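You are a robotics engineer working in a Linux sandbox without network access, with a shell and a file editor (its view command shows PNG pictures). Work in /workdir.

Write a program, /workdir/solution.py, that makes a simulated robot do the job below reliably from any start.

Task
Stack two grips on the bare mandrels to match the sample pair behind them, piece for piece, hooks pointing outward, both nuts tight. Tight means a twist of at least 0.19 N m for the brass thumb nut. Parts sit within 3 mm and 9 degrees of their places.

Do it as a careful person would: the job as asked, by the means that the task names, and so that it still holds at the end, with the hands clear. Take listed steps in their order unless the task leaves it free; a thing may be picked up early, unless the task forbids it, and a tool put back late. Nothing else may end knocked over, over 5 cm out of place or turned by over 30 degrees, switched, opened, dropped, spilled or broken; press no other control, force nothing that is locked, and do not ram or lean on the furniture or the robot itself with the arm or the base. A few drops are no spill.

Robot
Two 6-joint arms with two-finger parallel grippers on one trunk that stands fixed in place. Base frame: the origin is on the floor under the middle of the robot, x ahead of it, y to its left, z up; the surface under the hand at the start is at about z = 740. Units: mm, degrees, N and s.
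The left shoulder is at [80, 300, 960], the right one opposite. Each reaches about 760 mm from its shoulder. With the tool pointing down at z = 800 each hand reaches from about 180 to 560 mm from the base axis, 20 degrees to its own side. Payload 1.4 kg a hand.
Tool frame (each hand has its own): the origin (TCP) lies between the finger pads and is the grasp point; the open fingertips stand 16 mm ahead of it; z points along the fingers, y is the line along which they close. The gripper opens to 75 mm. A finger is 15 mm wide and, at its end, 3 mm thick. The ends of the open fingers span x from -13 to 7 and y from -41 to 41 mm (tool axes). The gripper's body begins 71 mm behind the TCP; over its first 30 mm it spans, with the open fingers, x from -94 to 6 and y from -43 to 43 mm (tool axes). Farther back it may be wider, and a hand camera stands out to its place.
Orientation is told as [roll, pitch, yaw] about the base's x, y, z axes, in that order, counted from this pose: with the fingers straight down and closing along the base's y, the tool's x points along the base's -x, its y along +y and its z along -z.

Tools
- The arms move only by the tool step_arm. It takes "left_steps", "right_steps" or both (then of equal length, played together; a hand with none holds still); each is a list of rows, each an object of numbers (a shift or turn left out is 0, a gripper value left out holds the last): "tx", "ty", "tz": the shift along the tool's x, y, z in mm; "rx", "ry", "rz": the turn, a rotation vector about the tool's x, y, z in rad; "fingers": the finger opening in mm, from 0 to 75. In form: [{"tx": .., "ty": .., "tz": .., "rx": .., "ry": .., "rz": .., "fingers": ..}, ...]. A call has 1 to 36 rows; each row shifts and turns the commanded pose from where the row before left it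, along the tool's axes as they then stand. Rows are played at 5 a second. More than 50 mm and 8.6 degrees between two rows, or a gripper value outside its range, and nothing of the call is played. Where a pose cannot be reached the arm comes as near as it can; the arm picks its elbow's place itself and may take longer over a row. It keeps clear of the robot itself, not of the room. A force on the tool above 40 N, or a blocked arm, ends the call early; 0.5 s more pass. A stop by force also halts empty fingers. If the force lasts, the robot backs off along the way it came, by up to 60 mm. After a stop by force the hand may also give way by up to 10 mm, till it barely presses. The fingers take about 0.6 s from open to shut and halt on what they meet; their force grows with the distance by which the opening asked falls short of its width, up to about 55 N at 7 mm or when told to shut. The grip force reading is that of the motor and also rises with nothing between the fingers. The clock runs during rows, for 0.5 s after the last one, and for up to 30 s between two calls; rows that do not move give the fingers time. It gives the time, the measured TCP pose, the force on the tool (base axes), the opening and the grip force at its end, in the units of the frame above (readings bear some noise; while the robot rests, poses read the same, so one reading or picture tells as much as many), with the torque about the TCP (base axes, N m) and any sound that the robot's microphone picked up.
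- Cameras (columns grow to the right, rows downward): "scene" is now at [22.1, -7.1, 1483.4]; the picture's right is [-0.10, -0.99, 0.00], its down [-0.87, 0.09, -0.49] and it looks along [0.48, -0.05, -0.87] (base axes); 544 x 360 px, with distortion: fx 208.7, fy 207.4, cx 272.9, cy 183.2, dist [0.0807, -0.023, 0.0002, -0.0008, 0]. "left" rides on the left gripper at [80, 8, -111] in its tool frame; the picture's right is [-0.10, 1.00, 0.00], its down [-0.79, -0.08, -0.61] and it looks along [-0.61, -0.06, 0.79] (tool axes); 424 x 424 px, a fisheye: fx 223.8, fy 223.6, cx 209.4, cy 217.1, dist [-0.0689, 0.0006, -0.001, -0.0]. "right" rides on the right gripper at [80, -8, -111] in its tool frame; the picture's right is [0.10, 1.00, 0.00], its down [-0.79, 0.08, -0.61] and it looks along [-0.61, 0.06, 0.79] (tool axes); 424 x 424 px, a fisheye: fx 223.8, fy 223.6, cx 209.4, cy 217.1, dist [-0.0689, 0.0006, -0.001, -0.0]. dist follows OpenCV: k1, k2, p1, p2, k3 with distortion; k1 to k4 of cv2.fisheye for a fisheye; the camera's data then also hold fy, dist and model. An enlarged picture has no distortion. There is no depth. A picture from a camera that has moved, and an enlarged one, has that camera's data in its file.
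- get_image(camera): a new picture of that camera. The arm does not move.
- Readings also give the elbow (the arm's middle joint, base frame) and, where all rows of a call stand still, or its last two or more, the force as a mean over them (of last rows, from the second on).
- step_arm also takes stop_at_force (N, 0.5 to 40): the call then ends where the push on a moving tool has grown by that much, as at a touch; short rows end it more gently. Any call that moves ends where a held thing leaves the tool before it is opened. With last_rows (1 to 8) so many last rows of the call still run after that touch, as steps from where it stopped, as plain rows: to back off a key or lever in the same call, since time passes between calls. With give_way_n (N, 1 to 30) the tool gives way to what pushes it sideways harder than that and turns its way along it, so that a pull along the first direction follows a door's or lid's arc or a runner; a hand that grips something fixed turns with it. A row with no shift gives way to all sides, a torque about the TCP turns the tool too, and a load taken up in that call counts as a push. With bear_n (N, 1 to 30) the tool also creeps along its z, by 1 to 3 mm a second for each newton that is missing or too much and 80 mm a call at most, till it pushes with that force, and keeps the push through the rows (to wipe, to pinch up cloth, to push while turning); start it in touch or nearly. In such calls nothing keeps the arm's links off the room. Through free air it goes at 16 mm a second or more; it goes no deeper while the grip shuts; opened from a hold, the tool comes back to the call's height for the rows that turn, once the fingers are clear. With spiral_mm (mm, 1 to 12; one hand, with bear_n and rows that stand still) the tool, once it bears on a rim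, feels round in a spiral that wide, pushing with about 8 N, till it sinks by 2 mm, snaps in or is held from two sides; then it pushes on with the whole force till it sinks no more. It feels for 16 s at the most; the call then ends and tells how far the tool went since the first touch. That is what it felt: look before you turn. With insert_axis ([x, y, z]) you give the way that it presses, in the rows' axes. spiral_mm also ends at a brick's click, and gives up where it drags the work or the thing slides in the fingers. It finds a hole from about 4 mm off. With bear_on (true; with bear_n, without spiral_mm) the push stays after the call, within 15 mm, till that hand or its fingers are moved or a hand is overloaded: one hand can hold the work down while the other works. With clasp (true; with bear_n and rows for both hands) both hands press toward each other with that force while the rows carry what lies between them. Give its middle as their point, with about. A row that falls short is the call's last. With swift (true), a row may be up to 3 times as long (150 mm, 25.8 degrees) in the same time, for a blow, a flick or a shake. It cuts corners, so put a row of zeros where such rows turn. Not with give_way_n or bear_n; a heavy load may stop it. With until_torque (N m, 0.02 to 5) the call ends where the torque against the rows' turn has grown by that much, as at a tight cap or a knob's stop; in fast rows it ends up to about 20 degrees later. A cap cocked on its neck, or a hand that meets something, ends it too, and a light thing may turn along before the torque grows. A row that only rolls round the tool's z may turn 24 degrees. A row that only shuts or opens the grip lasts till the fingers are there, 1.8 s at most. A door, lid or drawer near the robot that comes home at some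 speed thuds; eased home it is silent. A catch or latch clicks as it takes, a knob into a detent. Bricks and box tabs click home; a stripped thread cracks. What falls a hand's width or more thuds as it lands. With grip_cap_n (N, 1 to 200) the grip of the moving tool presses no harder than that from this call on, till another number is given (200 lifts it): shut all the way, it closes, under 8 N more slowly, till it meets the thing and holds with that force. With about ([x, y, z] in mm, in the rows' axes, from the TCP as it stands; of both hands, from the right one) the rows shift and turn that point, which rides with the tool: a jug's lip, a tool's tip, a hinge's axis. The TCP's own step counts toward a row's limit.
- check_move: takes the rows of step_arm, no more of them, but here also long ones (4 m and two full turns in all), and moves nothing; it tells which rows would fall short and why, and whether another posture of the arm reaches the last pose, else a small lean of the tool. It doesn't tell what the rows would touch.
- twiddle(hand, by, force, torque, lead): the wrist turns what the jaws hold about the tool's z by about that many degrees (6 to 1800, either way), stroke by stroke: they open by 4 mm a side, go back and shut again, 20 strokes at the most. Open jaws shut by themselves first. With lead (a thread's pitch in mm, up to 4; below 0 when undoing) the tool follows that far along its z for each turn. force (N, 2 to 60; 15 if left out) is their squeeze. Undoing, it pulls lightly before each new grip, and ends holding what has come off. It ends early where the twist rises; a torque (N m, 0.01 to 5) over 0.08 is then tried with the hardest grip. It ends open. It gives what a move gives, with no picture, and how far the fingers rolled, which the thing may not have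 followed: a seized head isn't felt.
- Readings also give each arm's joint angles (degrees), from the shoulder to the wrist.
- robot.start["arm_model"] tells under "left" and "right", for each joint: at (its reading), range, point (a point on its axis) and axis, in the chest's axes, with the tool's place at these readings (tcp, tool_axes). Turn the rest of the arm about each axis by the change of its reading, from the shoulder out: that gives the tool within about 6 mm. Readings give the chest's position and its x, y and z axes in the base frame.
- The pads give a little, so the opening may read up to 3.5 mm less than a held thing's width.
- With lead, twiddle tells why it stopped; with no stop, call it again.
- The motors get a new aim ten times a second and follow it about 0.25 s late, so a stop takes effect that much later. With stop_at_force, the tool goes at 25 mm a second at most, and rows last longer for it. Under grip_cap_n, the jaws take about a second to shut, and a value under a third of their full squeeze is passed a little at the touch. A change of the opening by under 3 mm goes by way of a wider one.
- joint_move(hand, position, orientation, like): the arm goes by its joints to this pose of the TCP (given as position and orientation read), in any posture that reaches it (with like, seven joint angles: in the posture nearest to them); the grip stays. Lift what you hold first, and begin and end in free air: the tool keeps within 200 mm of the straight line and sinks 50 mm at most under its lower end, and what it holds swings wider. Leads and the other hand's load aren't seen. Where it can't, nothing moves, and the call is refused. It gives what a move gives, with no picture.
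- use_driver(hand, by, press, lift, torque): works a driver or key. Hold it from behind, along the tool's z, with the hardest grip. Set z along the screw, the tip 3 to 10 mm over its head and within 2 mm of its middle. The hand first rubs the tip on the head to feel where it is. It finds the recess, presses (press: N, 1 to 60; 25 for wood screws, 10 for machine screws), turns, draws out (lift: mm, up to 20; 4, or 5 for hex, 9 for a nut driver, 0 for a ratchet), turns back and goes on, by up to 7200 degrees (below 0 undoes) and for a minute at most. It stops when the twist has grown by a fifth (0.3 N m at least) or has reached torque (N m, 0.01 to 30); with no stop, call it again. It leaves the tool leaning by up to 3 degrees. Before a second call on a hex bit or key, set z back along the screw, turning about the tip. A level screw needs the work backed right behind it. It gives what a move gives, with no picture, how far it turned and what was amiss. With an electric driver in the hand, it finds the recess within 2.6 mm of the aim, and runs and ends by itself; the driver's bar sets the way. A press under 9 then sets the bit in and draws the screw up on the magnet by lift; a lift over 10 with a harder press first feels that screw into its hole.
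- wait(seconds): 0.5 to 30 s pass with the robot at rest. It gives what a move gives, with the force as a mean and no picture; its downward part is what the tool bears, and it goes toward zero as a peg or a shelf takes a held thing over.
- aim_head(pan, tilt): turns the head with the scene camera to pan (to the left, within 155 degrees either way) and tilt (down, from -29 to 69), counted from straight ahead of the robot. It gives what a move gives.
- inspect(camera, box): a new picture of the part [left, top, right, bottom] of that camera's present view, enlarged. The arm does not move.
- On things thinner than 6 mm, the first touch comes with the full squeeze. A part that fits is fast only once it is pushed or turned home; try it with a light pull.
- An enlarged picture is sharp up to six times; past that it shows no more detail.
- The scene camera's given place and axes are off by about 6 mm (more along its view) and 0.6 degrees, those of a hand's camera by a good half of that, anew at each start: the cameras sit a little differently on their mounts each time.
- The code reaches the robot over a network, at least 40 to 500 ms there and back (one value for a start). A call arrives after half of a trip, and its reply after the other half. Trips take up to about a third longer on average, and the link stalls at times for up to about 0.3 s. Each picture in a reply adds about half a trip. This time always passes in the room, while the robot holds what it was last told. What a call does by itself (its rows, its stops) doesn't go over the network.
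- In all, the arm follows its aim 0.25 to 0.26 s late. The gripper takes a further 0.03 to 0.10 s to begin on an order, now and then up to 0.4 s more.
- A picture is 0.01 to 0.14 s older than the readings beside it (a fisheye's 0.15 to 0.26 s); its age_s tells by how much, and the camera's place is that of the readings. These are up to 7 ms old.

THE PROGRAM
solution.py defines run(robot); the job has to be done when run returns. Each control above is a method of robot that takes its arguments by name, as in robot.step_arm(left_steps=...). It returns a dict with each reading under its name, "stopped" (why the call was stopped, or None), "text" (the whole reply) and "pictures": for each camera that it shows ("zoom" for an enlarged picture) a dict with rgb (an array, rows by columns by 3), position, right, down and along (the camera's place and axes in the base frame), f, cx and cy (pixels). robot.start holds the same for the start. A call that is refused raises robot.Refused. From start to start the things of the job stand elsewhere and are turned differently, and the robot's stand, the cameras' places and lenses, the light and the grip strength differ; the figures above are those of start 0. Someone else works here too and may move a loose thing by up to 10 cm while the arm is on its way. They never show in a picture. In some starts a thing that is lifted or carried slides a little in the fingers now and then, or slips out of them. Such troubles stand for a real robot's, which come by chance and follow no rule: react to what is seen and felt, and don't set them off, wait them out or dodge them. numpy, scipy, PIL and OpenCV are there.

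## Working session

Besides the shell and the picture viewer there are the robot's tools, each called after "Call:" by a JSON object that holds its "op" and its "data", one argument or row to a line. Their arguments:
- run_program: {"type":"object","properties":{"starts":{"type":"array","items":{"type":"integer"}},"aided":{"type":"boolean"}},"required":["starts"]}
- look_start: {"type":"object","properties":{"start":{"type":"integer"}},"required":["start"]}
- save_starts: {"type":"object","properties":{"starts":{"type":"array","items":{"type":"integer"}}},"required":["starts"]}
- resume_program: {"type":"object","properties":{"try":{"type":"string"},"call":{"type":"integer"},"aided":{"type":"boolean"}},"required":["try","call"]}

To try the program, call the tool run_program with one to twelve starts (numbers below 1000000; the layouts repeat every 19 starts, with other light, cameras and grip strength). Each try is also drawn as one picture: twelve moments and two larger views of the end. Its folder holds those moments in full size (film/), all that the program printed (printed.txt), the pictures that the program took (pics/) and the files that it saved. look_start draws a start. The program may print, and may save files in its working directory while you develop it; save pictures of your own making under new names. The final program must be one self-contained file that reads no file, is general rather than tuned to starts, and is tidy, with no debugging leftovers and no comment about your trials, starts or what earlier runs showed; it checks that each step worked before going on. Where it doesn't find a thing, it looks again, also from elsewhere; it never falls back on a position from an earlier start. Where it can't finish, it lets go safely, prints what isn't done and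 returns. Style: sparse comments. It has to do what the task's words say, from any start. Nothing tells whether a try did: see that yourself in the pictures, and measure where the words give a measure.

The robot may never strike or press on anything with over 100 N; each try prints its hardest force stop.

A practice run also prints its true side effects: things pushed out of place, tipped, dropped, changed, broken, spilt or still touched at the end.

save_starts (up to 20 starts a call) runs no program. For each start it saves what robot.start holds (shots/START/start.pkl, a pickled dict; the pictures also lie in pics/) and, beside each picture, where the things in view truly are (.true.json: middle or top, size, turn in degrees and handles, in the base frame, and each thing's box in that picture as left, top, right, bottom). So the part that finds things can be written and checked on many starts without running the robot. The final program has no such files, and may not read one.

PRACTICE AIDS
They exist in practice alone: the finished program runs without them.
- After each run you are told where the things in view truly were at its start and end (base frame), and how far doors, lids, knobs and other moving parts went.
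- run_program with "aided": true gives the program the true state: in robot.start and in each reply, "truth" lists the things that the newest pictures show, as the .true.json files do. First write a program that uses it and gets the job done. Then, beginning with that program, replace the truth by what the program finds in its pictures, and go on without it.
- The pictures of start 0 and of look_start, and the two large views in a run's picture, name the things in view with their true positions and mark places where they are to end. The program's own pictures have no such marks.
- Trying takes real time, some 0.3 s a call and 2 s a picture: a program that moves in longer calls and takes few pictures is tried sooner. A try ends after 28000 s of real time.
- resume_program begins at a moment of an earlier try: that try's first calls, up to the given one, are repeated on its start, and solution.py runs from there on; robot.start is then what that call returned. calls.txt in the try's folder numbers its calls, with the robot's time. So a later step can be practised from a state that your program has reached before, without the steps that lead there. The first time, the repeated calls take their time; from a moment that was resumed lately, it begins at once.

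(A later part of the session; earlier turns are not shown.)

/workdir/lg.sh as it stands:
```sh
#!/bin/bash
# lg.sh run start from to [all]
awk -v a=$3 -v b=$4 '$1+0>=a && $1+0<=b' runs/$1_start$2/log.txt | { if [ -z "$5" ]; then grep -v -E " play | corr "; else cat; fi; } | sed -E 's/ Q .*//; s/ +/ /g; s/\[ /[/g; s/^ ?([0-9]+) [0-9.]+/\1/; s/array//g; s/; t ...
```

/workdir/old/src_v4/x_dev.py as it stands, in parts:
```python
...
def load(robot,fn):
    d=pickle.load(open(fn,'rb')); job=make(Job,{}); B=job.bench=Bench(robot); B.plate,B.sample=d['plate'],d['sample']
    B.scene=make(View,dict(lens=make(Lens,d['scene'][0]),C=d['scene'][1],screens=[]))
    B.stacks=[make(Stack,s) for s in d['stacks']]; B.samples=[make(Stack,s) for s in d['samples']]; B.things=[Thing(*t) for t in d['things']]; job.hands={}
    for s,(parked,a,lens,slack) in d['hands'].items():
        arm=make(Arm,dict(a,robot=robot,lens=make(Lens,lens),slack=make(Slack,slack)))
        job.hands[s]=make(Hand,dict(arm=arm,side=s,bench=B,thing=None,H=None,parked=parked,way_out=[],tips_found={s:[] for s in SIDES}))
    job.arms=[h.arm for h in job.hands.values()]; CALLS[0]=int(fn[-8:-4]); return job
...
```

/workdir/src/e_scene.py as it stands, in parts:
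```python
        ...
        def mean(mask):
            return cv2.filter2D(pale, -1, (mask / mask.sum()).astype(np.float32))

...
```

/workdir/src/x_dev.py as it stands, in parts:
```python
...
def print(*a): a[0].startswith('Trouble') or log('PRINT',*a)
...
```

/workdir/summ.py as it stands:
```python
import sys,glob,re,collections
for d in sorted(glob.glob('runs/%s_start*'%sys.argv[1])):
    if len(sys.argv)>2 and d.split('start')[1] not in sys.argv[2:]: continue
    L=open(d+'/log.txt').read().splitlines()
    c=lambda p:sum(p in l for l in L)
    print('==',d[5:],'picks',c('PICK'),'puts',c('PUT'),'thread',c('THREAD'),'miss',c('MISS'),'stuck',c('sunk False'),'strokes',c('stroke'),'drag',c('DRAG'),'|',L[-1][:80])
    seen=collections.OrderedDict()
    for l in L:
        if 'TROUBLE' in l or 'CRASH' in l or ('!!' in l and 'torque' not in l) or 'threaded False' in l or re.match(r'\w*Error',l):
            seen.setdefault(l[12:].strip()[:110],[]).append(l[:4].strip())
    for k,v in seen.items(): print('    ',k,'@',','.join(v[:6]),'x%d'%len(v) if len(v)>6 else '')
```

Call:
{"op": "run_program", "data": {
  "starts": [56,57,58,59,60,61,62,63],
  "aided": true
}}

```text
start 56: the program ran to its end; ended at 1813 s after 949 calls; force stops 0; side effects: none; picture: runs/033_start56/film.png
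truly, at the start (base frame, mm): brass ferrule middle [710.0, 230.0, 748.0], turned -144.0 degrees; black horn ring middle [270.0, -413.0, 744.0], turned -129.0 degrees; white bone ring middle [531.0, 226.0, 744.0], turned -61.0 degrees; dark grip block middle [601.0, -125.0, 760.0], turned 141.0 degrees; white bone ring middle [377.0, -222.0, 744.0], turned -104.0 degrees; black horn ring middle [404.0, 153.0, 744.0], turned 141.0 degrees; dark hooked pommel middle [290.0, 290.0, 756.0], turned -102.0 degrees; brass end ring middle [460.0, -235.0, 744.0], turned -173.0 degrees; steel ferrule middle [467.0, 321.0, 748.0], turned -114.0 degrees; red resin ring middle [418.0, -143.0, 744.0], turned -172.0 degrees; pale grip block middle [583.0, 132.0, 754.0], turned -178.0 degrees; black horn ring middle [537.0, -489.0, 744.0], turned -52.0 degrees; pale grip block middle [391.0, 28.0, 754.0], turned 40.0 degrees; red resin ring middle [618.0, 73.0, 744.0], turned -58.0 degrees; pale hooked pommel middle [564.0, -45.0, 756.0], turned -56.0 degrees; brass thumb nut middle [466.0, -348.0, 746.0], turned 36.0 degrees
truly, at the end (base frame, mm): brass ferrule middle [495.0, 10.0, 764.0], turned 90.0 degrees; black horn ring middle [495.0, 11.0, 840.0], turned -92.0 degrees; white bone ring middle [495.0, 11.0, 784.0], turned -90.0 degrees; dark grip block middle [495.0, 10.0, 808.0], turned 89.0 degrees; white bone ring middle [495.0, 11.0, 832.0], turned -92.0 degrees; black horn ring middle [495.0, 10.0, 776.0], turned 90.0 degrees; dark hooked pommel middle [495.0, 23.0, 860.0], turned 88.0 degrees; brass end ring middle [495.0, 11.0, 880.0], turned -99.0 degrees; steel ferrule middle [495.0, -110.0, 764.0], turned 90.0 degrees; red resin ring middle [495.0, -110.0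, 776.0], turned -90.0 degrees; pale grip block middle [495.0, -110.0, 830.0], turned 90.0 degrees; black horn ring middle [495.0, -110.0, 812.0], turned 90.0 degrees; pale grip block middle [495.0, -110.0, 794.0], turned 90.0 degrees; red resin ring middle [495.0, -110.0, 848.0], turned -91.0 degrees; pale hooked pommel middle [496.0, -122.0, 868.0], turned -87.0 degrees; brass thumb nut middle [495.0, 10.0, 890.0], turned -53.0 degrees

start 57: the program ran to its end; ended at 9345 s after 1958 calls; force stops 0; side effects: none; picture: runs/033_start57/film.png
truly, at the start (base frame, mm): brass ferrule middle [578.0, 15.0, 748.0], turned 123.0 degrees; black horn ring middle [673.0, -214.0, 744.0], turned -156.0 degrees; white bone ring middle [550.0, -107.0, 744.0], turned 37.0 degrees; dark grip block middle [399.0, -75.0, 760.0], turned 84.0 degrees; white bone ring middle [345.0, -464.0, 744.0], turned 78.0 degrees; black horn ring middle [292.0, 237.0, 744.0], turned -147.0 degrees; dark hooked pommel middle [396.0, 93.0, 756.0], turned -99.0 degrees; brass end ring middle [334.0, -386.0, 744.0], turned -64.0 degrees; steel ferrule middle [450.0, 367.0, 748.0], turned -29.0 degrees; red resin ring middle [566.0, -249.0, 744.0], turned 13.0 degrees; pale grip block middle [557.0, 262.0, 754.0], turned -148.0 degrees; black horn ring middle [429.0, -176.0, 744.0], turned 177.0 degrees; pale grip block middle [355.0, -4.0, 754.0], turned 156.0 degrees; red resin ring middle [308.0, -294.0, 744.0], turned 115.0 degrees; pale hooked pommel middle [560.0, 380.0, 756.0], turned 64.0 degrees; brass thumb nut middle [438.0, -340.0, 746.0], turned 30.0 degrees
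truly, at the end (base frame, mm): brass ferrule middle [351.0, -4.0, 748.0], turned 149.0 degrees; black horn ring middle [673.0, -214.0, 744.0], turned -156.0 degrees; white bone ring middle [495.0, -60.0, 760.0], turned 90.0 degrees; dark grip block middle [399.0, -75.0, 760.0], turned 84.0 degrees; white bone ring middle [345.0, -464.0, 744.0], turned 78.0 degrees; black horn ring middle [292.0, 237.0, 744.0], turned -147.0 degrees; dark hooked pommel middle [211.0, 23.0, 754.0], turned -114.0 degrees; brass end ring middle [334.0, -386.0, 744.0], turned -64.0 degrees; steel ferrule middle [450.0, 367.0, 748.0], turned -29.0 degrees; red resin ring middle [495.0, -60.0, 768.0], turned 90.0 degrees; pale grip block middle [557.0, 262.0, 754.0], turned -148.0 degrees; black horn ring middle [495.0, -60.0, 812.0], turned -91.0 degrees; pale grip block middle [495.0, -60.0, 794.0], turned -88.0 degrees; red resin ring middle [495.0, -60.0, 776.0], turned -91.0 degrees; pale hooked pommel middle [560.0, 380.0, 756.0], turned 64.0 degrees; brass thumb nut middle [438.0, -340.0, 746.0], turned 30.0 degrees

start 58: the program ran to its end; ended at 1411 s after 786 calls; force stops 0; side effects: none; picture: runs/033_start58/film.png
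truly, at the start (base frame, mm): brass ferrule middle [270.0, 704.0, 748.0], turned 173.0 degrees; black horn ring middle [306.0, 244.0, 744.0], turned 35.0 degrees; white bone ring middle [583.0, 362.0, 744.0], turned -55.0 degrees; dark grip block middle [452.0, 116.0, 760.0], turned 105.0 degrees; white bone ring middle [297.0, -25.0, 744.0], turned -166.0 degrees; black horn ring middle [392.0, 578.0, 744.0], turned -92.0 degrees; dark hooked pommel middle [275.0, 471.0, 756.0], turned 80.0 degrees; brass end ring middle [497.0, -137.0, 744.0], turned -12.0 degrees; steel ferrule middle [333.0, 321.0, 748.0], turned -172.0 degrees; red resin ring middle [315.0, 99.0, 744.0], turned 42.0 degrees; pale grip block middle [473.0, 464.0, 754.0], turned 3.0 degrees; black horn ring middle [554.0, 248.0, 744.0], turned -39.0 degrees; pale grip block middle [504.0, 368.0, 754.0], turned -92.0 degrees; red resin ring middle [662.0, 105.0, 744.0], turned 80.0 degrees; pale hooked pommel middle [461.0, 619.0, 756.0], turned 145.0 degrees; brass thumb nut middle [394.0, 71.0, 746.0], turned -91.0 degrees
truly, at the end (base frame, mm): brass ferrule middle [445.0, 360.0, 764.0], turned -89.0 degrees; black horn ring middle [445.0, 360.0, 776.0], turned 89.0 degrees; white bone ring middle [445.0, 360.0, 784.0], turned 90.0 degrees; dark grip block middle [445.0, 360.0, 808.0], turned -89.0 degrees; white bone ring middle [445.0, 360.0, 832.0], turned 89.0 degrees; black horn ring middle [445.0, 240.0, 812.0], turned 90.0 degrees; dark hooked pommel middle [445.0, 372.0, 860.0], turned 89.0 degrees; brass end ring middle [445.0, 361.0, 880.0], turned -91.0 degrees; steel ferrule middle [445.0, 240.0, 764.0], turned 90.0 degrees; red resin ring middle [445.0, 240.0, 776.0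], turned -90.0 degrees; pale grip block middle [445.0, 240.0, 830.0], turned -91.0 degrees; black horn ring middle [445.0, 360.0, 840.0], turned 89.0 degrees; pale grip block middle [445.0, 240.0, 794.0], turned -90.0 degrees; red resin ring middle [445.0, 240.0, 848.0], turned 89.0 degrees; pale hooked pommel middle [445.0, 228.0, 868.0], turned -90.0 degrees; brass thumb nut middle [445.0, 360.0, 890.0], turned 121.0 degrees

start 59: the program ran to its end; ended at 1744 s after 897 calls; force stops 0; side effects: none; picture: runs/033_start59/film.png
truly, at the start (base frame, mm): brass ferrule middle [494.0, -150.0, 748.0], turned 10.0 degrees; black horn ring middle [595.0, -192.0, 744.0], turned 175.0 degrees; white bone ring middle [487.0, 175.0, 744.0], turned -179.0 degrees; dark grip block middle [413.0, 8.0, 760.0], turned 10.0 degrees; white bone ring middle [650.0, -128.0, 744.0], turned 69.0 degrees; black horn ring middle [476.0, 335.0, 744.0], turned -24.0 degrees; dark hooked pommel middle [358.0, 270.0, 756.0], turned -157.0 degrees; brass end ring middle [634.0, -387.0, 744.0], turned 97.0 degrees; steel ferrule middle [351.0, -4.0, 748.0], turned -73.0 degrees; red resin ring middle [600.0, 22.0, 744.0], turned -95.0 degrees; pale grip block middle [530.0, 254.0, 754.0], turned -19.0 degrees; black horn ring middle [315.0, -231.0, 744.0], turned -107.0 degrees; pale grip block middle [575.0, -62.0, 754.0], turned -177.0 degrees; red resin ring middle [299.0, -114.0, 744.0], turned 179.0 degrees; pale hooked pommel middle [561.0, 177.0, 756.0], turned -115.0 degrees; brass thumb nut middle [415.0, -385.0, 746.0], turned -103.0 degrees
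truly, at the end (base frame, mm): brass ferrule middle [495.0, 60.0, 764.0], turned 90.0 degrees; black horn ring middle [495.0, -60.0, 812.0], turned -90.0 degrees; white bone ring middle [495.0, 60.0, 784.0], turned 89.0 degrees; dark grip block middle [495.0, 60.0, 808.0], turned -89.0 degrees; white bone ring middle [495.0, 60.0, 832.0], turned 90.0 degrees; black horn ring middle [495.0, 60.0, 776.0], turned -90.0 degrees; dark hooked pommel middle [495.0, 72.0, 860.0], turned 89.0 degrees; brass end ring middle [495.0, 61.0, 880.0], turned 89.0 degrees; steel ferrule middle [495.0, -60.0, 764.0], turned -90.0 degrees; red resin ring middle [495.0, -60.0, 848.0], turned -90.0 degrees; pale grip block middle [495.0, -60.0, 830.0], turned -91.0 degrees; black horn ring middle [495.0, 60.0, 840.0], turned -90.0 degrees; pale grip block middle [495.0, -60.0, 794.0], turned -91.0 degrees; red resin ring middle [495.0, -60.0, 776.0], turned -91.0 degrees; pale hooked pommel middle [495.0, -72.0, 868.0], turned -88.0 degrees; brass thumb nut middle [495.0, 60.0, 890.0], turned -145.0 degrees

start 60: the program ran to its end; ended at 1868 s after 976 calls; force stops 0; side effects: none; picture: runs/033_start60/film.png
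truly, at the start (base frame, mm): brass ferrule middle [480.0, 327.0, 748.0], turned -134.0 degrees; black horn ring middle [598.0, -328.0, 744.0], turned -4.0 degrees; white bone ring middle [287.0, 253.0, 744.0], turned -46.0 degrees; dark grip block middle [311.0, -324.0, 760.0], turned -66.0 degrees; white bone ring middle [260.0, -137.0, 744.0], turned -91.0 degrees; black horn ring middle [491.0, 394.0, 744.0], turned 149.0 degrees; dark hooked pommel middle [355.0, 148.0, 756.0], turned -78.0 degrees; brass end ring middle [702.0, -253.0, 744.0], turned 25.0 degrees; steel ferrule middle [626.0, 348.0, 748.0], turned -33.0 degrees; red resin ring middle [386.0, 17.0, 744.0], turned 23.0 degrees; pale grip block middle [557.0, 325.0, 754.0], turned 101.0 degrees; black horn ring middle [607.0, -96.0, 744.0], turned -43.0 degrees; pale grip block middle [640.0, 235.0, 754.0], turned 53.0 degrees; red resin ring middle [585.0, 34.0, 744.0], turned -46.0 degrees; pale hooked pommel middle [559.0, 158.0, 756.0], turned 43.0 degrees; brass thumb nut middle [508.0, -199.0, 746.0], turned -52.0 degrees
truly, at the end (base frame, mm): brass ferrule middle [495.0, 110.0, 764.0], turned 91.0 degrees; black horn ring middle [495.0, -10.0, 812.0], turned 90.0 degrees; white bone ring middle [495.0, 110.0, 832.0], turned -90.0 degrees; dark grip block middle [495.0, 110.0, 808.0], turned -90.0 degrees; white bone ring middle [495.0, 110.0, 784.0], turned -90.0 degrees; black horn ring middle [495.0, 110.0, 776.0], turned 90.0 degrees; dark hooked pommel middle [495.0, 122.0, 860.0], turned 90.0 degrees; brass end ring middle [496.0, 111.0, 880.0], turned 89.0 degrees; steel ferrule middle [495.0, -10.0, 764.0], turned 90.0 degrees; red resin ring middle [495.0, -10.0, 776.0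], turned 90.0 degrees; pale grip block middle [495.0, -10.0, 794.0], turned 90.0 degrees; black horn ring middle [495.0, 110.0, 840.0], turned -90.0 degrees; pale grip block middle [495.0, -10.0, 830.0], turned 90.0 degrees; red resin ring middle [495.0, -10.0, 848.0], turned 90.0 degrees; pale hooked pommel middle [495.0, -22.0, 868.0], turned -88.0 degrees; brass thumb nut middle [495.0, -10.0, 890.0], turned -60.0 degrees

start 61: the program ran to its end; ended at 1890 s after 1045 calls; force stops 0; side effects: none; picture: runs/033_start61/film.png
truly, at the start (base frame, mm): brass ferrule middle [641.0, 139.0, 748.0], turned -162.0 degrees; black horn ring middle [597.0, -72.0, 744.0], turned -33.0 degrees; white bone ring middle [486.0, 277.0, 744.0], turned 124.0 degrees; dark grip block middle [548.0, -264.0, 760.0], turned -50.0 degrees; white bone ring middle [417.0, -9.0, 744.0], turned -11.0 degrees; black horn ring middle [570.0, 146.0, 744.0], turned -118.0 degrees; dark hooked pommel middle [357.0, 146.0, 756.0], turned 148.0 degrees; brass end ring middle [501.0, -97.0, 744.0], turned 175.0 degrees; steel ferrule middle [615.0, 507.0, 748.0], turned -14.0 degrees; red resin ring middle [550.0, 71.0, 744.0], turned -175.0 degrees; pale grip block middle [397.0, 307.0, 754.0], turned -20.0 degrees; black horn ring middle [630.0, -145.0, 744.0], turned 124.0 degrees; pale grip block middle [438.0, 199.0, 754.0], turned 3.0 degrees; red resin ring middle [336.0, -338.0, 744.0], turned 112.0 degrees; pale hooked pommel middle [626.0, 241.0, 756.0], turned 60.0 degrees; brass thumb nut middle [538.0, -345.0, 746.0], turned -71.0 degrees
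truly, at the end (base frame, mm): brass ferrule middle [495.0, 110.0, 764.0], turned 90.0 degrees; black horn ring middle [495.0, 110.0, 776.0], turned -89.0 degrees; white bone ring middle [495.0, 110.0, 784.0], turned 91.0 degrees; dark grip block middle [495.0, 110.0, 808.0], turned 91.0 degrees; white bone ring middle [495.0, 110.0, 832.0], turned -90.0 degrees; black horn ring middle [495.0, -10.0, 812.0], turned -91.0 degrees; dark hooked pommel middle [495.0, 122.0, 860.0], turned 89.0 degrees; brass end ring middle [496.0, 111.0, 880.0], turned 90.0 degrees; steel ferrule middle [495.0, -10.0, 764.0], turned 89.0 degrees; red resin ring middle [495.0, -10.0, 776.0], turned 89.0 degrees; pale grip block middle [495.0, -10.0, 794.0], turned -91.0 degrees; black horn ring middle [495.0, 110.0, 840.0], turned 90.0 degrees; pale grip block middle [495.0, -10.0, 830.0], turned -91.0 degrees; red resin ring middle [495.0, -10.0, 848.0], turned -91.0 degrees; pale hooked pommel middle [495.0, -22.0, 868.0], turned -92.0 degrees; brass thumb nut middle [495.0, 110.0, 890.0], turned -142.0 degrees

start 62: the program ran to its end; ended at 2099 s after 1061 calls; force stops 0; side effects: none; picture: runs/033_start62/film.png
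truly, at the start (base frame, mm): brass ferrule middle [328.0, 225.0, 748.0], turned -109.0 degrees; black horn ring middle [459.0, -186.0, 744.0], turned -77.0 degrees; white bone ring middle [417.0, 393.0, 744.0], turned 66.0 degrees; dark grip block middle [544.0, -226.0, 760.0], turned 51.0 degrees; white bone ring middle [657.0, -157.0, 744.0], turned 143.0 degrees; black horn ring middle [552.0, 64.0, 744.0], turned 168.0 degrees; dark hooked pommel middle [740.0, 324.0, 756.0], turned -89.0 degrees; brass end ring middle [551.0, -150.0, 744.0], turned 115.0 degrees; steel ferrule middle [392.0, 72.0, 748.0], turned 113.0 degrees; red resin ring middle [360.0, 9.0, 744.0], turned 18.0 degrees; pale grip block middle [281.0, 6.0, 754.0], turned -2.0 degrees; black horn ring middle [359.0, -260.0, 744.0], turned -22.0 degrees; pale grip block middle [525.0, 137.0, 754.0], turned 101.0 degrees; red resin ring middle [515.0, -383.0, 744.0], turned 175.0 degrees; pale hooked pommel middle [625.0, 63.0, 756.0], turned -8.0 degrees; brass thumb nut middle [592.0, -358.0, 746.0], turned 156.0 degrees
truly, at the end (base frame, mm): brass ferrule middle [495.0, 60.0, 764.0], turned 90.0 degrees; black horn ring middle [495.0, 60.0, 840.0], turned -89.0 degrees; white bone ring middle [495.0, 60.0, 784.0], turned -87.0 degrees; dark grip block middle [495.0, 60.0, 808.0], turned -90.0 degrees; white bone ring middle [495.0, 60.0, 832.0], turned 90.0 degrees; black horn ring middle [495.0, 60.0, 776.0], turned 90.0 degrees; dark hooked pommel middle [495.0, 72.0, 860.0], turned 90.0 degrees; brass end ring middle [495.0, 61.0, 880.0], turned 90.0 degrees; steel ferrule middle [495.0, -60.0, 764.0], turned 90.0 degrees; red resin ring middle [495.0, -60.0, 848.0], turned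 89.0 degrees; pale grip block middle [495.0, -60.0, 794.0], turned 89.0 degrees; black horn ring middle [495.0, -60.0, 812.0], turned 89.0 degrees; pale grip block middle [495.0, -60.0, 830.0], turned 89.0 degrees; red resin ring middle [495.0, -60.0, 776.0], turned -89.0 degrees; pale hooked pommel middle [495.0, -72.0, 868.0], turned -88.0 degrees; brass thumb nut middle [495.0, -60.0, 890.0], turned 149.0 degrees

start 63: the program ran to its end; ended at 4656 s after 1446 calls; force stops 0; side effects: none; picture: runs/033_start63/film.png
truly, at the start (base frame, mm): brass ferrule middle [584.0, -97.0, 748.0], turned 147.0 degrees; black horn ring middle [534.0, -214.0, 744.0], turned 72.0 degrees; white bone ring middle [493.0, 104.0, 744.0], turned -60.0 degrees; dark grip block middle [408.0, -378.0, 760.0], turned 87.0 degrees; white bone ring middle [385.0, -226.0, 744.0], turned 106.0 degrees; black horn ring middle [735.0, 189.0, 744.0], turned -133.0 degrees; dark hooked pommel middle [447.0, 312.0, 756.0], turned -75.0 degrees; brass end ring middle [501.0, -453.0, 744.0], turned -49.0 degrees; steel ferrule middle [555.0, -27.0, 748.0], turned -43.0 degrees; red resin ring middle [357.0, -70.0, 744.0], turned -175.0 degrees; pale grip block middle [329.0, 64.0, 754.0], turned -152.0 degrees; black horn ring middle [650.0, -16.0, 744.0], turned 137.0 degrees; pale grip block middle [400.0, -156.0, 754.0], turned -41.0 degrees; red resin ring middle [723.0, -284.0, 744.0], turned 47.0 degrees; pale hooked pommel middle [513.0, 235.0, 756.0], turned 157.0 degrees; brass thumb nut middle [474.0, -324.0, 746.0], turned -129.0 degrees
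truly, at the end (base frame, mm): brass ferrule middle [495.0, 10.0, 764.0], turned -90.0 degrees; black horn ring middle [495.0, -110.0, 812.0], turned 90.0 degrees; white bone ring middle [495.0, 10.0, 832.0], turned -90.0 degrees; dark grip block middle [495.0, 10.0, 808.0], turned -90.0 degrees; white bone ring middle [495.0, 10.0, 784.0], turned 90.0 degrees; black horn ring middle [495.0, 10.0, 840.0], turned -90.0 degrees; dark hooked pommel middle [495.0, 23.0, 860.0], turned 90.0 degrees; brass end ring middle [495.0, 9.0, 880.0], turned 90.0 degrees; steel ferrule middle [495.0, -110.0, 764.0], turned 90.0 degrees; red resin ring middle [495.0, -110.0, 776.0], turned -89.0 degrees; pale grip block middle [495.0, -110.0, 794.0], turned -91.0 degrees; black horn ring middle [495.0, 10.0, 776.0], turned 90.0 degrees; pale grip block middle [495.0, -110.0, 830.0], turned 90.0 degrees; red resin ring middle [495.0, -110.0, 848.0], turned 89.0 degrees; pale hooked pommel middle [495.0, -122.0, 868.0], turned -88.0 degrees; brass thumb nut middle [495.0, 10.0, 890.0], turned 177.0 degrees
```

```bash
cd /workdir && python3 summ.py 033 | cut -c1-170; W=260 ./lg.sh 033 57 0 130 | grep -v -E "aside|caught|sunk|take up False" | head -50
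```

```text
== 033_start56 picks 24 puts 7 thread 17 miss 4 stuck 0 strokes 36 drag 0 |  949 1812.5 END real 1810 [(9, True), (8, True)]
     TROUBLE the nut is not between the fingers @ 842,878 
== 033_start57 picks 37 puts 3 thread 5 miss 0 stuck 0 strokes 0 drag 5 | 1958 9345.3 END real 10748 [(0, False), (4, False)]
     TROUBLE the brass ferrule is not where it was @ 49,64,186,907,986,1068 x7
     TROUBLE the steel ferrule is not where it was @ 135,236 
     TROUBLE the red ring is not on its mandrel @ 330 
     TROUBLE the pale short block is not where it was @ 479,532,644,714,772,840 x11
     TROUBLE the next piece is not to be seen @ 592,1574 
     !! None stopped in row 6 (right hand): the held thing left the tool; the commanded pose is now the measured on @ 1440 
     TROUBLE the right arm stopped: stopped in row 6 (right hand): the held thing left the tool; the commanded pose @ 1440 
     TROUBLE there is no way to get the next piece @ 1622,1670,1718,1766,1905 
     !! None stopped in row 11 (right hand): the held thing left the tool; the commanded pose is now the measured o @ 1836 
     TROUBLE the right arm stopped: stopped in row 11 (right hand): the held thing left the tool; the commanded pos @ 1836 
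== 033_start58 picks 22 puts 4 thread 17 miss 4 stuck 0 strokes 31 drag 0 |  786 1411.1 END real 1330 [(9, True), (8, True)]
     TROUBLE the pale short block is not where it was @ 109 
== 033_start59 picks 27 puts 9 thread 17 miss 5 stuck 0 strokes 36 drag 0 |  897 1743.5 END real 1492 [(9, True), (8, True)]
== 033_start60 picks 27 puts 9 thread 18 miss 14 stuck 0 strokes 34 drag 0 |  976 1867.7 END real 1608 [(9, True), (8, True)]
     threaded False @ 788 
== 033_start61 picks 28 puts 11 thread 17 miss 2 stuck 0 strokes 36 drag 0 | 1045 1889.0 END real 1587 [(9, True), (8, True)]
     !! None stopped in row 1 (right hand): the held thing left the tool; the commanded pose is now the measured on @ 938 
     !! None stopped in row 3 (right hand): the held thing left the tool; the commanded pose is now the measured on @ 983 
== 033_start62 picks 31 puts 8 thread 17 miss 12 stuck 0 strokes 36 drag 6 | 1061 2098.4 END real 2146 [(9, True), (8, True)]
     TROUBLE the brass nut is not where it was @ 827,856,874 
== 033_start63 picks 27 puts 6 thread 17 miss 9 stuck 0 strokes 36 drag 5 | 1446 4654.7 END real 5242 [(9, True), (8, True)]
     TROUBLE the red ring is not between the fingers @ 166 
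     TROUBLE there is no way to get the next piece @ 676,686,757 
     TROUBLE the next piece is not to be seen @ 805,853,901,949,997,1045 x8
     TROUBLE the red ring is not where it was @ 1189 
0 /workdir/runs/033_start57
14 SURVEY 17 missing [] [('steel ferrule', 449, 363, 54), ('dark long block', 398, -77, 54), ('red ring', 567, -253, 49), ('brass nut', 719, -291, 49), ('red ring', 307, -298, 48), ('white ring', 344, -469, 46), ('brass ring', 334, -390, 46), ('black ring', 42
17 fixture True 0.40 off [8.5 -18.6 6. -2.5 -3.8 -1.4] ['d0001']
19 fixture True 0.37 off [4.1 6.9 3.1 -0.3 -1.2 0.1] ['d0002']
21 fixture True 0.39 off [-1.2 -1.6 4. -1.1 -0.9 0.3] ['d0003']
25 fixture True 0.55 off [-7.3 12.2 -3.4 1.8 0.7 1.2] ['d0004']
27 fixture True 0.56 off [-0. 1.3 -1. 0.6 -0.5 0.4] ['d0005']
29 fixture True 0.50 off [3.7 -2. 6. 0.1 -0.5 -0.1] ['d0006']
29 take up True 8 []
29 STEP real 115 [0, 0]
29 PICK right white ring [550.6 -111. ] 39 (315, 20, 3.0, 0) 10 way (([0., 0., 12.]), ([0. , 0. , 32.7]))
31 see white ring True 0.53 tilt 0 off [2.7 -0.7 0.6 0.3 0.3 -0. ] -> [1.8 -0.6 -0.1] d0007
33 see white ring True 0.55 tilt 0 off [0.1 -0.1 0.7 0.3 0.3 -0.6] -> [0.1 -0.1 -0.6] d0008
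37 held 0.64 moved [0.2 0.5 0.2 0.7 0.4 -2. ] d0009
37 PUT white ring
39 held 0.63 moved [-0.2 0.4 -0.1 0. -0.2 -0. ] d0010
41 let go [277.6 -4.9 740.5]
43 put at [277.6 -4.9] tilt 0 True
43 STEP real 143 [0, 0]
44 PICK left brass ferrule [578.2 11.1] 122 (180, 30, 4.5, 0) 10 way (([0., 0., 12.]), ([0. , 0. , 39.4]))
47 see brass ferrule True 0.39 tilt 1 off [-1.8 -1.6 0.4 -0.1 0.6 1.6] -> [-1.7 -0.9 1.6] d0011
49 see brass ferrule False 0.25 tilt 0 off [1.3 1.2 0. -0.1 0.3 -0.1] -> [0. 0. 0.] d0012
49 TROUBLE the brass ferrule is not where it was
50 let go None
59 SURVEY 17 missing [] [('brass ferrule', 578, 11, 29)] TRUTH []
59 take up True 8 []
59 STEP real 210 [0, 0]
59 PICK left brass ferrule [578.2 11.1] 122 (180, 30, 4.5, 0) 10 way (([0., 0., 12.]), ([0. , 0. , 39.4]))
62 see brass ferrule True 0.40 tilt 1 off [-1.5 -1.1 -0.7 -0.2 0.6 1.5] -> [-1.5 -0.8 1.5] d0013
64 see brass ferrule False 0.24 tilt 0 off [1.2 1.3 0.7 -0. 0.4 -0.2] -> [0. 0. 0.] d0014
64 TROUBLE the brass ferrule is not where it was
65 let go None
74 SURVEY 17 missing [('brass', 'ferrule')] [('brass ring', 583, 11, 28)] TRUTH []
74 piece ('brass', 'ferrule') gain 0 0.00 d0016
74 piece ('brass', 'ferrule') gain -10 0.48 d0018
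74 piece ('brass', 'ferrule') gain 0 0.00 d0020
74 piece ('brass', 'ferrule') gain 0 0.56 d0022
74 piece ('brass', 'ferrule') gain -11 0.49 d0024
74 piece ('brass', 'ferrule') gain 0 0.61 d0026
77 piece ('brass', 'ferrule') gain -17 0.33 d0028
79 piece ('brass', 'ferrule') gain -18 0.23 d0030
83 piece ('brass', 'ferrule') gain -19 0.50 d0032
85 piece ('brass', 'ferrule') gain 0 0.59 d0034
89 piece ('brass', 'ferrule') gain -20 0.25 d0036
91 piece ('brass', 'ferrule') gain -14 0.32 d0038
93 piece ('brass', 'ferrule') gain 0 0.00 d0040
97 piece ('brass', 'ferrule') gain -22 0.44 d0042
99 piece ('brass', 'ferrule') gain 0 0.58 d0044
101 piece ('brass', 'ferrule') gain 0 0.00 d0046
105 piece ('brass', 'ferrule') gain -0 0.39 d0048
```

```bash
cd /workdir && python3 mont.py v/m.png 5 0.6 runs/033_start57/d00{01,02,07,08,09,11,12,13,14,24}.jpg; W=200 ./lg.sh 033 57 105 335 | grep -v -E "aside|caught|sunk|take up False|piece \(.*(-[0-9]+|gain 0)|fixture" | head -50
```

```text
129 take up True 8 [('brass ferrule', 707, 27, 9, 'tilt 93'), ('brass ferrule', 573, 7, 11), ('brass ferrule', 330, -386, 30), ('brass ferrule', 330, -386, 30), ('brass ferrule', 424, -339, 9, 'tilt 2
129 STEP real 709 [0, 0]
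130 PICK left steel ferrule [449.5 363.5] 152 (180, 20, 4.5, 0) 10 way (([0., 0., 12.]), ([0. , 0. , 39.2]))
133 see steel ferrule True 0.42 tilt 0 off [4.9 -2.4 -3.6 0. 0.1 -0.3] -> [2.4 -2.6 -0.2] d0063
135 see steel ferrule False 0.25 tilt 0 off [0.3 -0.2 -0.2 -0.2 0.2 0.3] -> [0. 0. 0.] d0064
135 TROUBLE the steel ferrule is not where it was
136 let go None
145 SURVEY 17 missing [('brass', 'ferrule')] [('steel ferrule', 449, 363, 39), ('brass ring', 583, 11, 28)] TRUTH []
184 take up True 8 [('brass ferrule', 330, -386, 29), ('brass ferrule', 330, -386, 29), ('brass ferrule', 424, -338, 9, 'tilt 26'), ('brass ferrule', 328, -391, 8), ('brass ferrule', 326, -390, 33), (
184 STEP real 1131 [0, 0]
184 PICK right brass ferrule [420.8 -337.8] -13 TUMBLE ((0, 0, -1), 180, 10, 0) 10 way (([0., 0., 12.]), ([0. , 0. , 51.1]))
186 see brass ferrule False 0.27 ANY (0.18) tilt 87 off [4.2 8.3 12.9 57.6 -78.2 97.8] -> [0. 0. 0.] d0113
186 TROUBLE the brass ferrule is not where it was
187 let go None
195 SURVEY 17 missing [('brass', 'ferrule')] [('steel ferrule', 449, 363, 39), ('brass ring', 583, 11, 28)] TRUTH []
234 STEP real 1718 [0, 0]
234 PICK left steel ferrule [449.4 363.5] 152 (180, 35, 4.5, 0) 10 way (([0., 0., 12.]), ([0. , 0. , 39.7]))
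236 see steel ferrule False 0.27 tilt 0 off [2.1 -4. 1. 0. 0.4 -0.2] -> [0. 0. 0.] d0162
236 TROUBLE the steel ferrule is not where it was
237 let go None
245 SURVEY 17 missing [('brass', 'ferrule')] [('steel ferrule', 274, -12, 39), ('white ring', 453, 367, 38), ('brass ring', 583, 11, 28)] TRUTH []
284 STEP real 2097 [0, 0]
284 PICK right steel ferrule [274.4 -12.1] 117 (0, 30, 4.5, 0) 10 way (([0., 0., 12.]), ([0. , 0. , 39.4]))
286 see steel ferrule True 0.48 tilt 1 off [3.1 -5. -5.3 0.1 -0.8 2.2] -> [3.5 -3.5 2.2] d0211
289 see steel ferrule True 0.44 tilt 0 off [0.7 0. -2.7 -0.2 -0.2 -0.7] -> [0.6 0.3 -0.7] d0212
296 held 0.43 moved [0.1 0.9 -1.9 -0.2 -0.2 -0.1] d0213
296 THREAD steel ferrule right
298 held 0.44 moved [0.8 0. -0.1 0.5 -0.3 0.9] d0214
301 held 0.46 moved [0.6 -0.3 -0.7 -0. -0.2 -0.4] d0217
306 let go [494.8 -61.1 798.1]
309 piece ('steel', 'ferrule') gain 9 0.46 d0220
309 threaded True
309 STEP real 2124 [0, 1]
309 PICK right red ring [567. -253.9] 11 (0, 30, 3.0, 0) 10 way (([0., 0., 12.]), ([0. , 0. , 32.9]))
311 see red ring True 0.55 tilt 1 off [-2.7 0.8 -2.6 -0.2 1. 0.3] -> [-1.5 -0.5 0.4] d0221
313 see red ring True 0.50 tilt 1 off [0. -0.6 0.3 -0.2 0.9 0.3] -> [-0. -0.7 0.3] d0222
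317 held 0.64 moved [-0.1 0.4 -0.4 -0.8 1.1 0.1] d0223
317 THREAD red ring right
319 held 0.65 moved [0.1 0.1 0.9 -0.1 -0.2 -0.1] d0224
322 held 0.68 moved [0.3 0.3 -0.2 0. -0. 0.2] d0227
327 let go [494.1 -59.1 806.1]
330 TROUBLE the red ring is not on its mandrel
331 let go None
```

View /workdir/v/m.png

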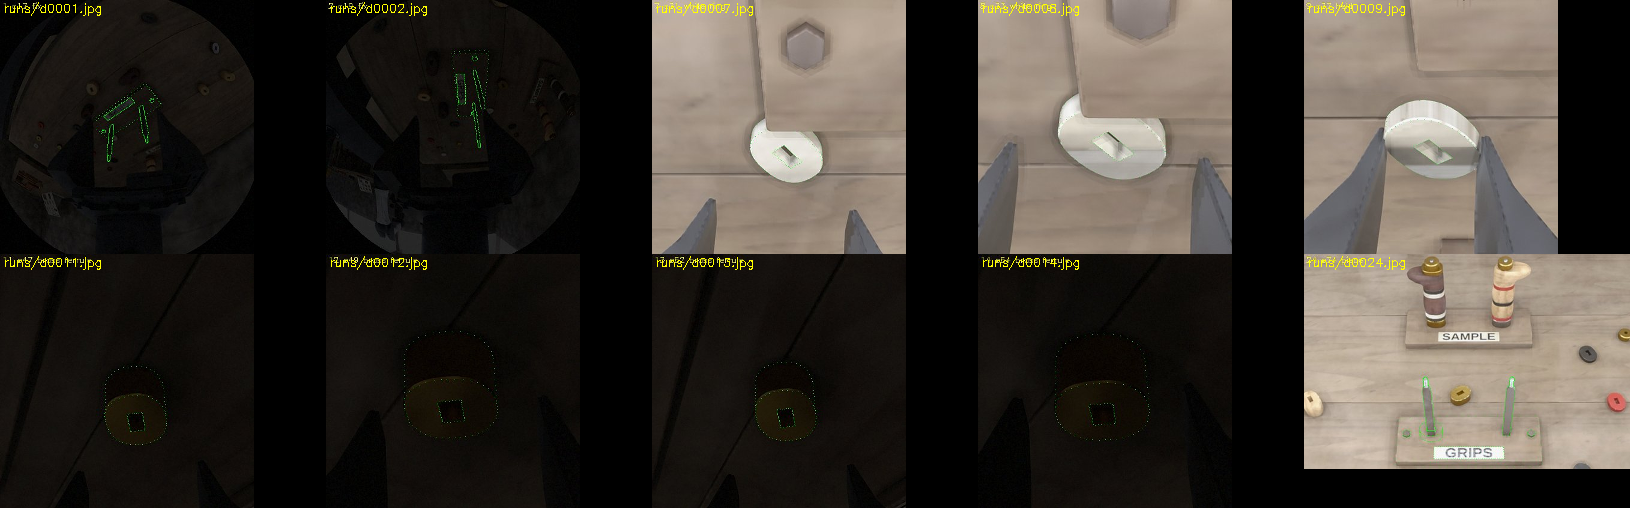

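```bash
cd /workdir && ls runs/033_start57/pics | head -8; python3 - <<'E'
import glob,cv2,numpy as np,collections
def st(f):
    a=cv2.imread(f).astype(np.float32); h,w=a.shape[:2]; c=a[h//6:h//2,w//4:3*w//4]; g=c.mean(2)
    n=1.48*np.median(np.abs(cv2.filter2D(g,-1,np.array([[1,-2,1],[-2,4,-2],[1,-2,1]])/6.)))
    return '%3d/%3d n%.1f'%(np.median(g),np.percentile(a.mean(2),99),n)
seen=set(); out=[]
for d in sorted(glob.glob('runs/0[23]*_start*'))[::-1]+sorted(glob.glob('shots/*')):
    s=d.split('start')[-1].split('/')[-1]
    if s in seen: continue
    fs=[sorted(glob.glob(d+'/pics/*_%s.png'%c)) for c in ('left','right','scene')]
    if all(fs): seen.add(s); out.append((int(s),' | '.join(st(f[0]) for f in fs)))
for s,l in sorted(out): print(s,l)
E
```

```text
000_left.json
000_left.png
000_right.json
000_right.png
000_scene.json
000_scene.png
001_zoom.json
001_zoom.png
0 122/167 n0.7 | 134/164 n0.7 |  98/230 n0.8
1 137/190 n0.7 | 138/164 n0.7 | 119/255 n1.2
2 155/186 n0.7 | 136/182 n0.7 | 114/255 n1.3
3 131/220 n0.7 | 117/141 n0.7 | 105/239 n0.9
4 156/195 n0.7 | 150/182 n0.7 | 142/255 n0.9
5 140/171 n0.7 | 121/139 n0.7 | 104/253 n0.7
6 129/189 n0.8 | 154/177 n0.7 | 112/254 n0.8
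7 126/174 n0.7 | 133/162 n0.7 |  95/236 n1.0
8 140/230 n0.7 | 128/147 n0.7 | 110/206 n0.7
9 152/243 n0.7 | 161/188 n0.7 | 117/204 n0.9
10 142/230 n0.7 | 140/166 n0.7 | 123/255 n0.8
11 150/206 n0.7 | 157/194 n0.8 | 124/255 n1.0
12 121/184 n0.7 | 137/167 n0.7 | 124/255 n0.8
13 137/162 n0.7 | 161/185 n0.7 | 121/253 n0.8
14 153/201 n0.7 | 130/159 n0.7 | 117/196 n1.0
15 167/205 n0.7 | 158/185 n0.7 | 103/243 n1.1
16 136/162 n0.8 | 116/142 n0.7 | 110/253 n0.8
17 134/168 n0.7 | 151/177 n0.8 |  91/224 n1.1
18 151/186 n0.7 | 116/140 n0.7 | 140/255 n1.2
29 148/198 n0.7 | 147/187 n0.8 | 123/255 n1.4
30 135/171 n0.7 | 118/149 n0.7 |  72/255 n1.1
31 129/189 n0.7 | 114/141 n0.7 | 120/255 n0.8
32 183/217 n0.9 | 144/174 n0.7 | 116/244 n0.9
33 162/245 n0.7 | 177/207 n0.7 | 132/246 n0.9
34 143/194 n0.7 | 165/207 n0.8 | 122/254 n0.8
35 145/175 n0.7 | 123/155 n0.7 | 126/254 n1.2
36 167/209 n0.7 | 139/174 n0.7 | 128/255 n1.0
39 218/251 n1.1 | 129/155 n0.7 | 115/254 n0.9
40 110/156 n0.7 | 111/147 n0.7 |  86/220 n1.0
41 118/142 n0.7 | 141/166 n0.8 | 129/255 n1.3
42 141/173 n0.7 | 151/177 n0.8 | 106/255 n1.2
43 141/172 n0.7 | 163/200 n0.8 | 105/245 n0.8
44 177/241 n0.9 | 150/178 n0.7 | 143/255 n0.9
45 111/158 n0.7 | 107/129 n0.7 |  97/250 n1.2
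46 150/238 n0.7 | 137/163 n0.7 | 105/185 n0.7
47 139/220 n0.7 | 144/174 n0.7 | 123/207 n0.8
48 116/141 n0.7 | 129/157 n0.7 |  89/245 n1.1
49 160/196 n0.8 | 167/196 n0.7 | 117/248 n0.7
50 149/183 n0.7 | 118/146 n0.7 |  91/255 n1.1
51 145/244 n0.7 | 149/171 n0.7 | 131/233 n0.7
52 138/229 n0.7 | 136/171 n0.7 | 104/164 n0.8
53 155/216 n0.7 | 166/199 n0.7 | 143/255 n0.8
54 128/154 n0.8 | 131/151 n0.7 | 110/247 n0.8
55 172/209 n0.7 | 162/192 n0.7 | 124/254 n1.1
56 155/189 n0.7 | 149/177 n0.7 | 137/253 n1.1
57   8/ 15 n0.7 | 156/203 n0.7 | 104/251 n0.7
58 119/185 n0.7 | 122/140 n0.7 | 115/254 n0.9
59 134/191 n0.8 | 133/166 n0.7 | 119/251 n0.8
60 173/254 n0.7 | 177/209 n0.8 | 131/254 n0.8
61 114/189 n0.7 | 131/155 n0.7 | 115/244 n0.8
62 138/167 n0.7 | 149/188 n0.8 | 118/250 n0.9
63 171/230 n0.9 | 137/164 n0.7 | 112/240 n1.1
```

```bash
cd /workdir && python3 - <<'E'
import cv2,numpy as np,glob,json
fs=sorted(glob.glob('runs/033_start57/pics/*.png'))
print(len(fs)); ims=[]
for f in fs[:120]:
    a=cv2.imread(f)
    if np.median(a)<30: print(f[-14:],a.shape,np.median(a,(0,1)),a.max(),end='; '); ims.append(a)
print(); print(json.load(open('runs/033_start57/pics/000_left.json')))
sel=[ims[i] for i in (0,1,2,3,len(ims)-2,len(ims)-1)]
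k=[cv2.resize(np.clip(a*(130/np.median(a[80:300,100:300])),0,255).astype(np.uint8),(424,424)) for a in sel]
cv2.imwrite('v/m.png',np.vstack([np.hstack(k[:3]),np.hstack(k[3:])]))
E
```

```text
789
s/000_left.png (424, 424, 3) [5. 6. 7.] 22; s/001_zoom.png (424, 424, 3) [4. 6. 8.] 21; s/020_left.png (424, 424, 3) [4. 5. 7.] 22; s/022_left.png (424, 424, 3) [3. 3. 4.] 21; s/025_left.png (424, 424, 3) [5. 6. 8.] 23; s/060_zoom.png (424, 424, 3) [3. 4. 6.] 21; s/062_zoom.png (424, 424, 3) [2. 3. 5.] 20; s/078_zoom.png (424, 424, 3) [3. 5. 7.] 23; s/081_zoom.png (424, 424, 3) [2. 3. 4.] 20; s/096_zoom.png (424, 424, 3) [4. 5. 7.] 20; s/099_zoom.png (424, 424, 3) [3. 4. 6.] 21; /1004_zoom.png (424, 424, 3) [ 6.  9. 11.] 25; /1006_zoom.png (424, 424, 3) [4. 6. 7.] 21; /1008_zoom.png (424, 424, 3) [ 5.  7. 10.] 24; /1010_zoom.png (424, 424, 3) [4. 6. 8.] 19; /1021_zoom.png (424, 424, 3) [5. 7. 9.] 20; /1056_zoom.png (424, 424, 3) [3. 4. 5.] 20; /1068_zoom.png (424, 424, 3) [5. 7. 8.] 22; /1076_zoom.png (424, 424, 3) [4. 6. 8.] 23; /1085_zoom.png (424, 424, 3) [5. 7. 9.] 23; /1093_zoom.png (424, 424, 3) [4. 6. 7.] 20; /1101_zoom.png (424, 424, 3) [3. 4. 6.] 21; /1109_zoom.png (424, 424, 3) [ 6.  8. 11.] 22; /1111_zoom.png (424, 424, 3) [4. 5. 7.] 20; /1121_zoom.png (424, 424, 3) [5. 7. 9.] 21; /1129_zoom.png (424, 424, 3) [4. 6. 7.] 21; s/112_zoom.png (424, 424, 3) [4. 6. 8.] 22; /1137_zoom.png (424, 424, 3) [4. 6. 7.] 21; /1139_zoom.png (424, 424, 3) [2. 3. 4.] 20; /1157_zoom.png (424, 424, 3) [ 6.  8. 10.] 24; s/115_zoom.png (424, 424, 3) [4. 6. 8.] 20; /1165_zoom.png (424, 424, 3) [4. 6. 8.] 22; /1173_zoom.png (424, 424, 3) [5. 7. 9.] 23; s/117_zoom.png (424, 424, 3) [4. 5. 7.] 19; /1181_zoom.png (424, 424, 3) [5. 7. 9.] 22; /1189_zoom.png (424, 424, 3) [3. 5. 6.] 22; /1199_zoom.png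 (424, 424, 3) [4. 6. 8.] 18; /1201_zoom.png (424, 424, 3) [4. 6. 7.] 20; /1210_zoom.png (424, 424, 3) [5. 7. 9.] 20; /1218_zoom.png (424, 424, 3) [4. 5. 7.] 19; /1220_zoom.png (424, 424, 3) [3. 5. 6.] 25; 
{'position': [227.5, 307.4, 1139.1], 'right': [0.1041, 0.9945, -0.0069], 'down': [0.7832, -0.0777, 0.617], 'along': [0.6131, -0.0696, -0.787], 'f': 223.8, 'cx': 209.4, 'cy': 217.1, 'fy': 223.6, 'dist': [-0.0689, 0.0006, -0.001, -0.0], 'model': 'fisheye', 'age_s': 0.204}
```

View /workdir/v/m.png

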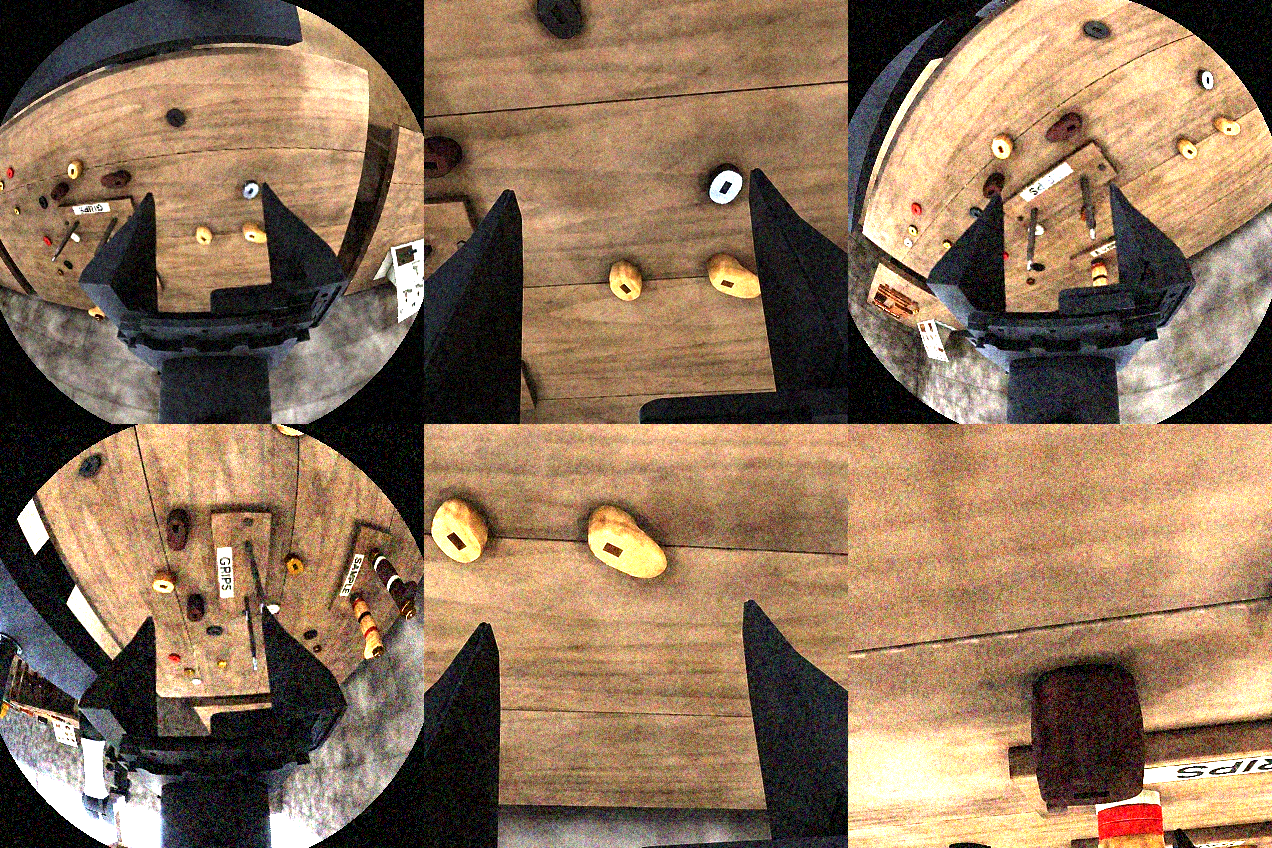

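```bash
cd /workdir && cat src/b_cam.py; grep -n "get_image\|inspect(" src/[a-w]_*.py; python3 - <<'E'
import cv2,numpy as np,glob
P=[]
for d in sorted(glob.glob('runs/033_start*')):
    v=np.array([np.percentile(cv2.imread(f)[::4,::4],90) for f in sorted(glob.glob(d+'/pics/*.png'))[::2]])
    print(d[-2:],np.percentile(v,[0,2,50,100]))
a,b=(cv2.imread('runs/033_start57/pics/%s_zoom.png'%n).astype(float) for n in ('078','096'))
print([(a-cv2.blur(a,(5,5)))[20:100,20:100,c].std() for c in range(3)],np.corrcoef((a-cv2.blur(a,(5,5)))[20:100,20:100].ravel(),(b-cv2.blur(b,(5,5)))[20:100,20:100].ravel())[0,1])
E
```

```text
# ----------------------------------------------------------------- cameras

class Lens:
    def __init__(self, pic):
        self.fx, self.fy = pic["f"], pic.get("fy", pic["f"])
        self.cx, self.cy = pic["cx"], pic["cy"]
        self.model, self.k = pic.get("model"), pic.get("dist")
        self.h, self.w = pic["rgb"].shape[:2]

    def project(self, d):
        """Pixels of points given in the camera's own frame."""
        d = np.asarray(d, float)
        k = self.k
        if self.model == "fisheye":
            r = np.hypot(d[..., 0], d[..., 1]) + 1e-9
            t = np.arctan2(r, d[..., 2])
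            g = t * (1 + k[0] * t ** 2 + k[1] * t ** 4 + k[2] * t ** 6 + k[3] * t ** 8) / r
            x, y = d[..., 0] * g, d[..., 1] * g
        else:
            z = np.maximum(d[..., 2], 1e-3)
            x, y = d[..., 0] / z, d[..., 1] / z
            if self.model == "radial":
                r2 = np.minimum(x * x + y * y, 3.0)
                g = 1 + k[0] * r2 + k[1] * r2 ** 2 + k[4] * r2 ** 3
                x, y = (x * g + 2 * k[2] * x * y + k[3] * (r2 + 2 * x * x),
                        y * g + 2 * k[3] * x * y + k[2] * (r2 + 2 * y * y))
        return np.stack([self.cx + self.fx * x, self.cy + self.fy * y], -1)

    def holds(self, uv, border=0.0):
        return ((uv[..., 0] >= border) & (uv[..., 0] <= self.w - 1 - border)
                & (uv[..., 1] >= border) & (uv[..., 1] <= self.h - 1 - border))


def camera_pose(pic):
    return pose(squared(np.array([pic["right"], pic["down"], pic["along"]]).T), pic["position"])
src/f_arm.py:197:        return self.view_of(self.robot.get_image(camera=self.side)["pictures"][self.side])
src/f_arm.py:203:        reply = self.robot.inspect(camera=self.side, box=[u - half, v - half, u + half, v + half])
src/i_bench.py:51:        return View(self.robot.inspect(camera="scene", box=box)["pictures"]["zoom"])
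src/i_bench.py:55:        self.scene = View(self.robot.get_image(camera="scene")["pictures"]["scene"])
56 [136.   144.16 172.   205.  ]
57 [  6.   7. 164. 202.]
58 [113.  114.  147.5 183. ]
59 [128.   132.06 163.   198.  ]
60 [151.   156.26 185.   226.  ]
61 [102. 108. 136. 176.]
62 [121. 122. 156. 212.]
63 [126.  132.6 169.  215. ]
[np.float64(0.7268324359850763), np.float64(0.7364363933996184), np.float64(0.7509731648834065)] -0.01351737745361582
```

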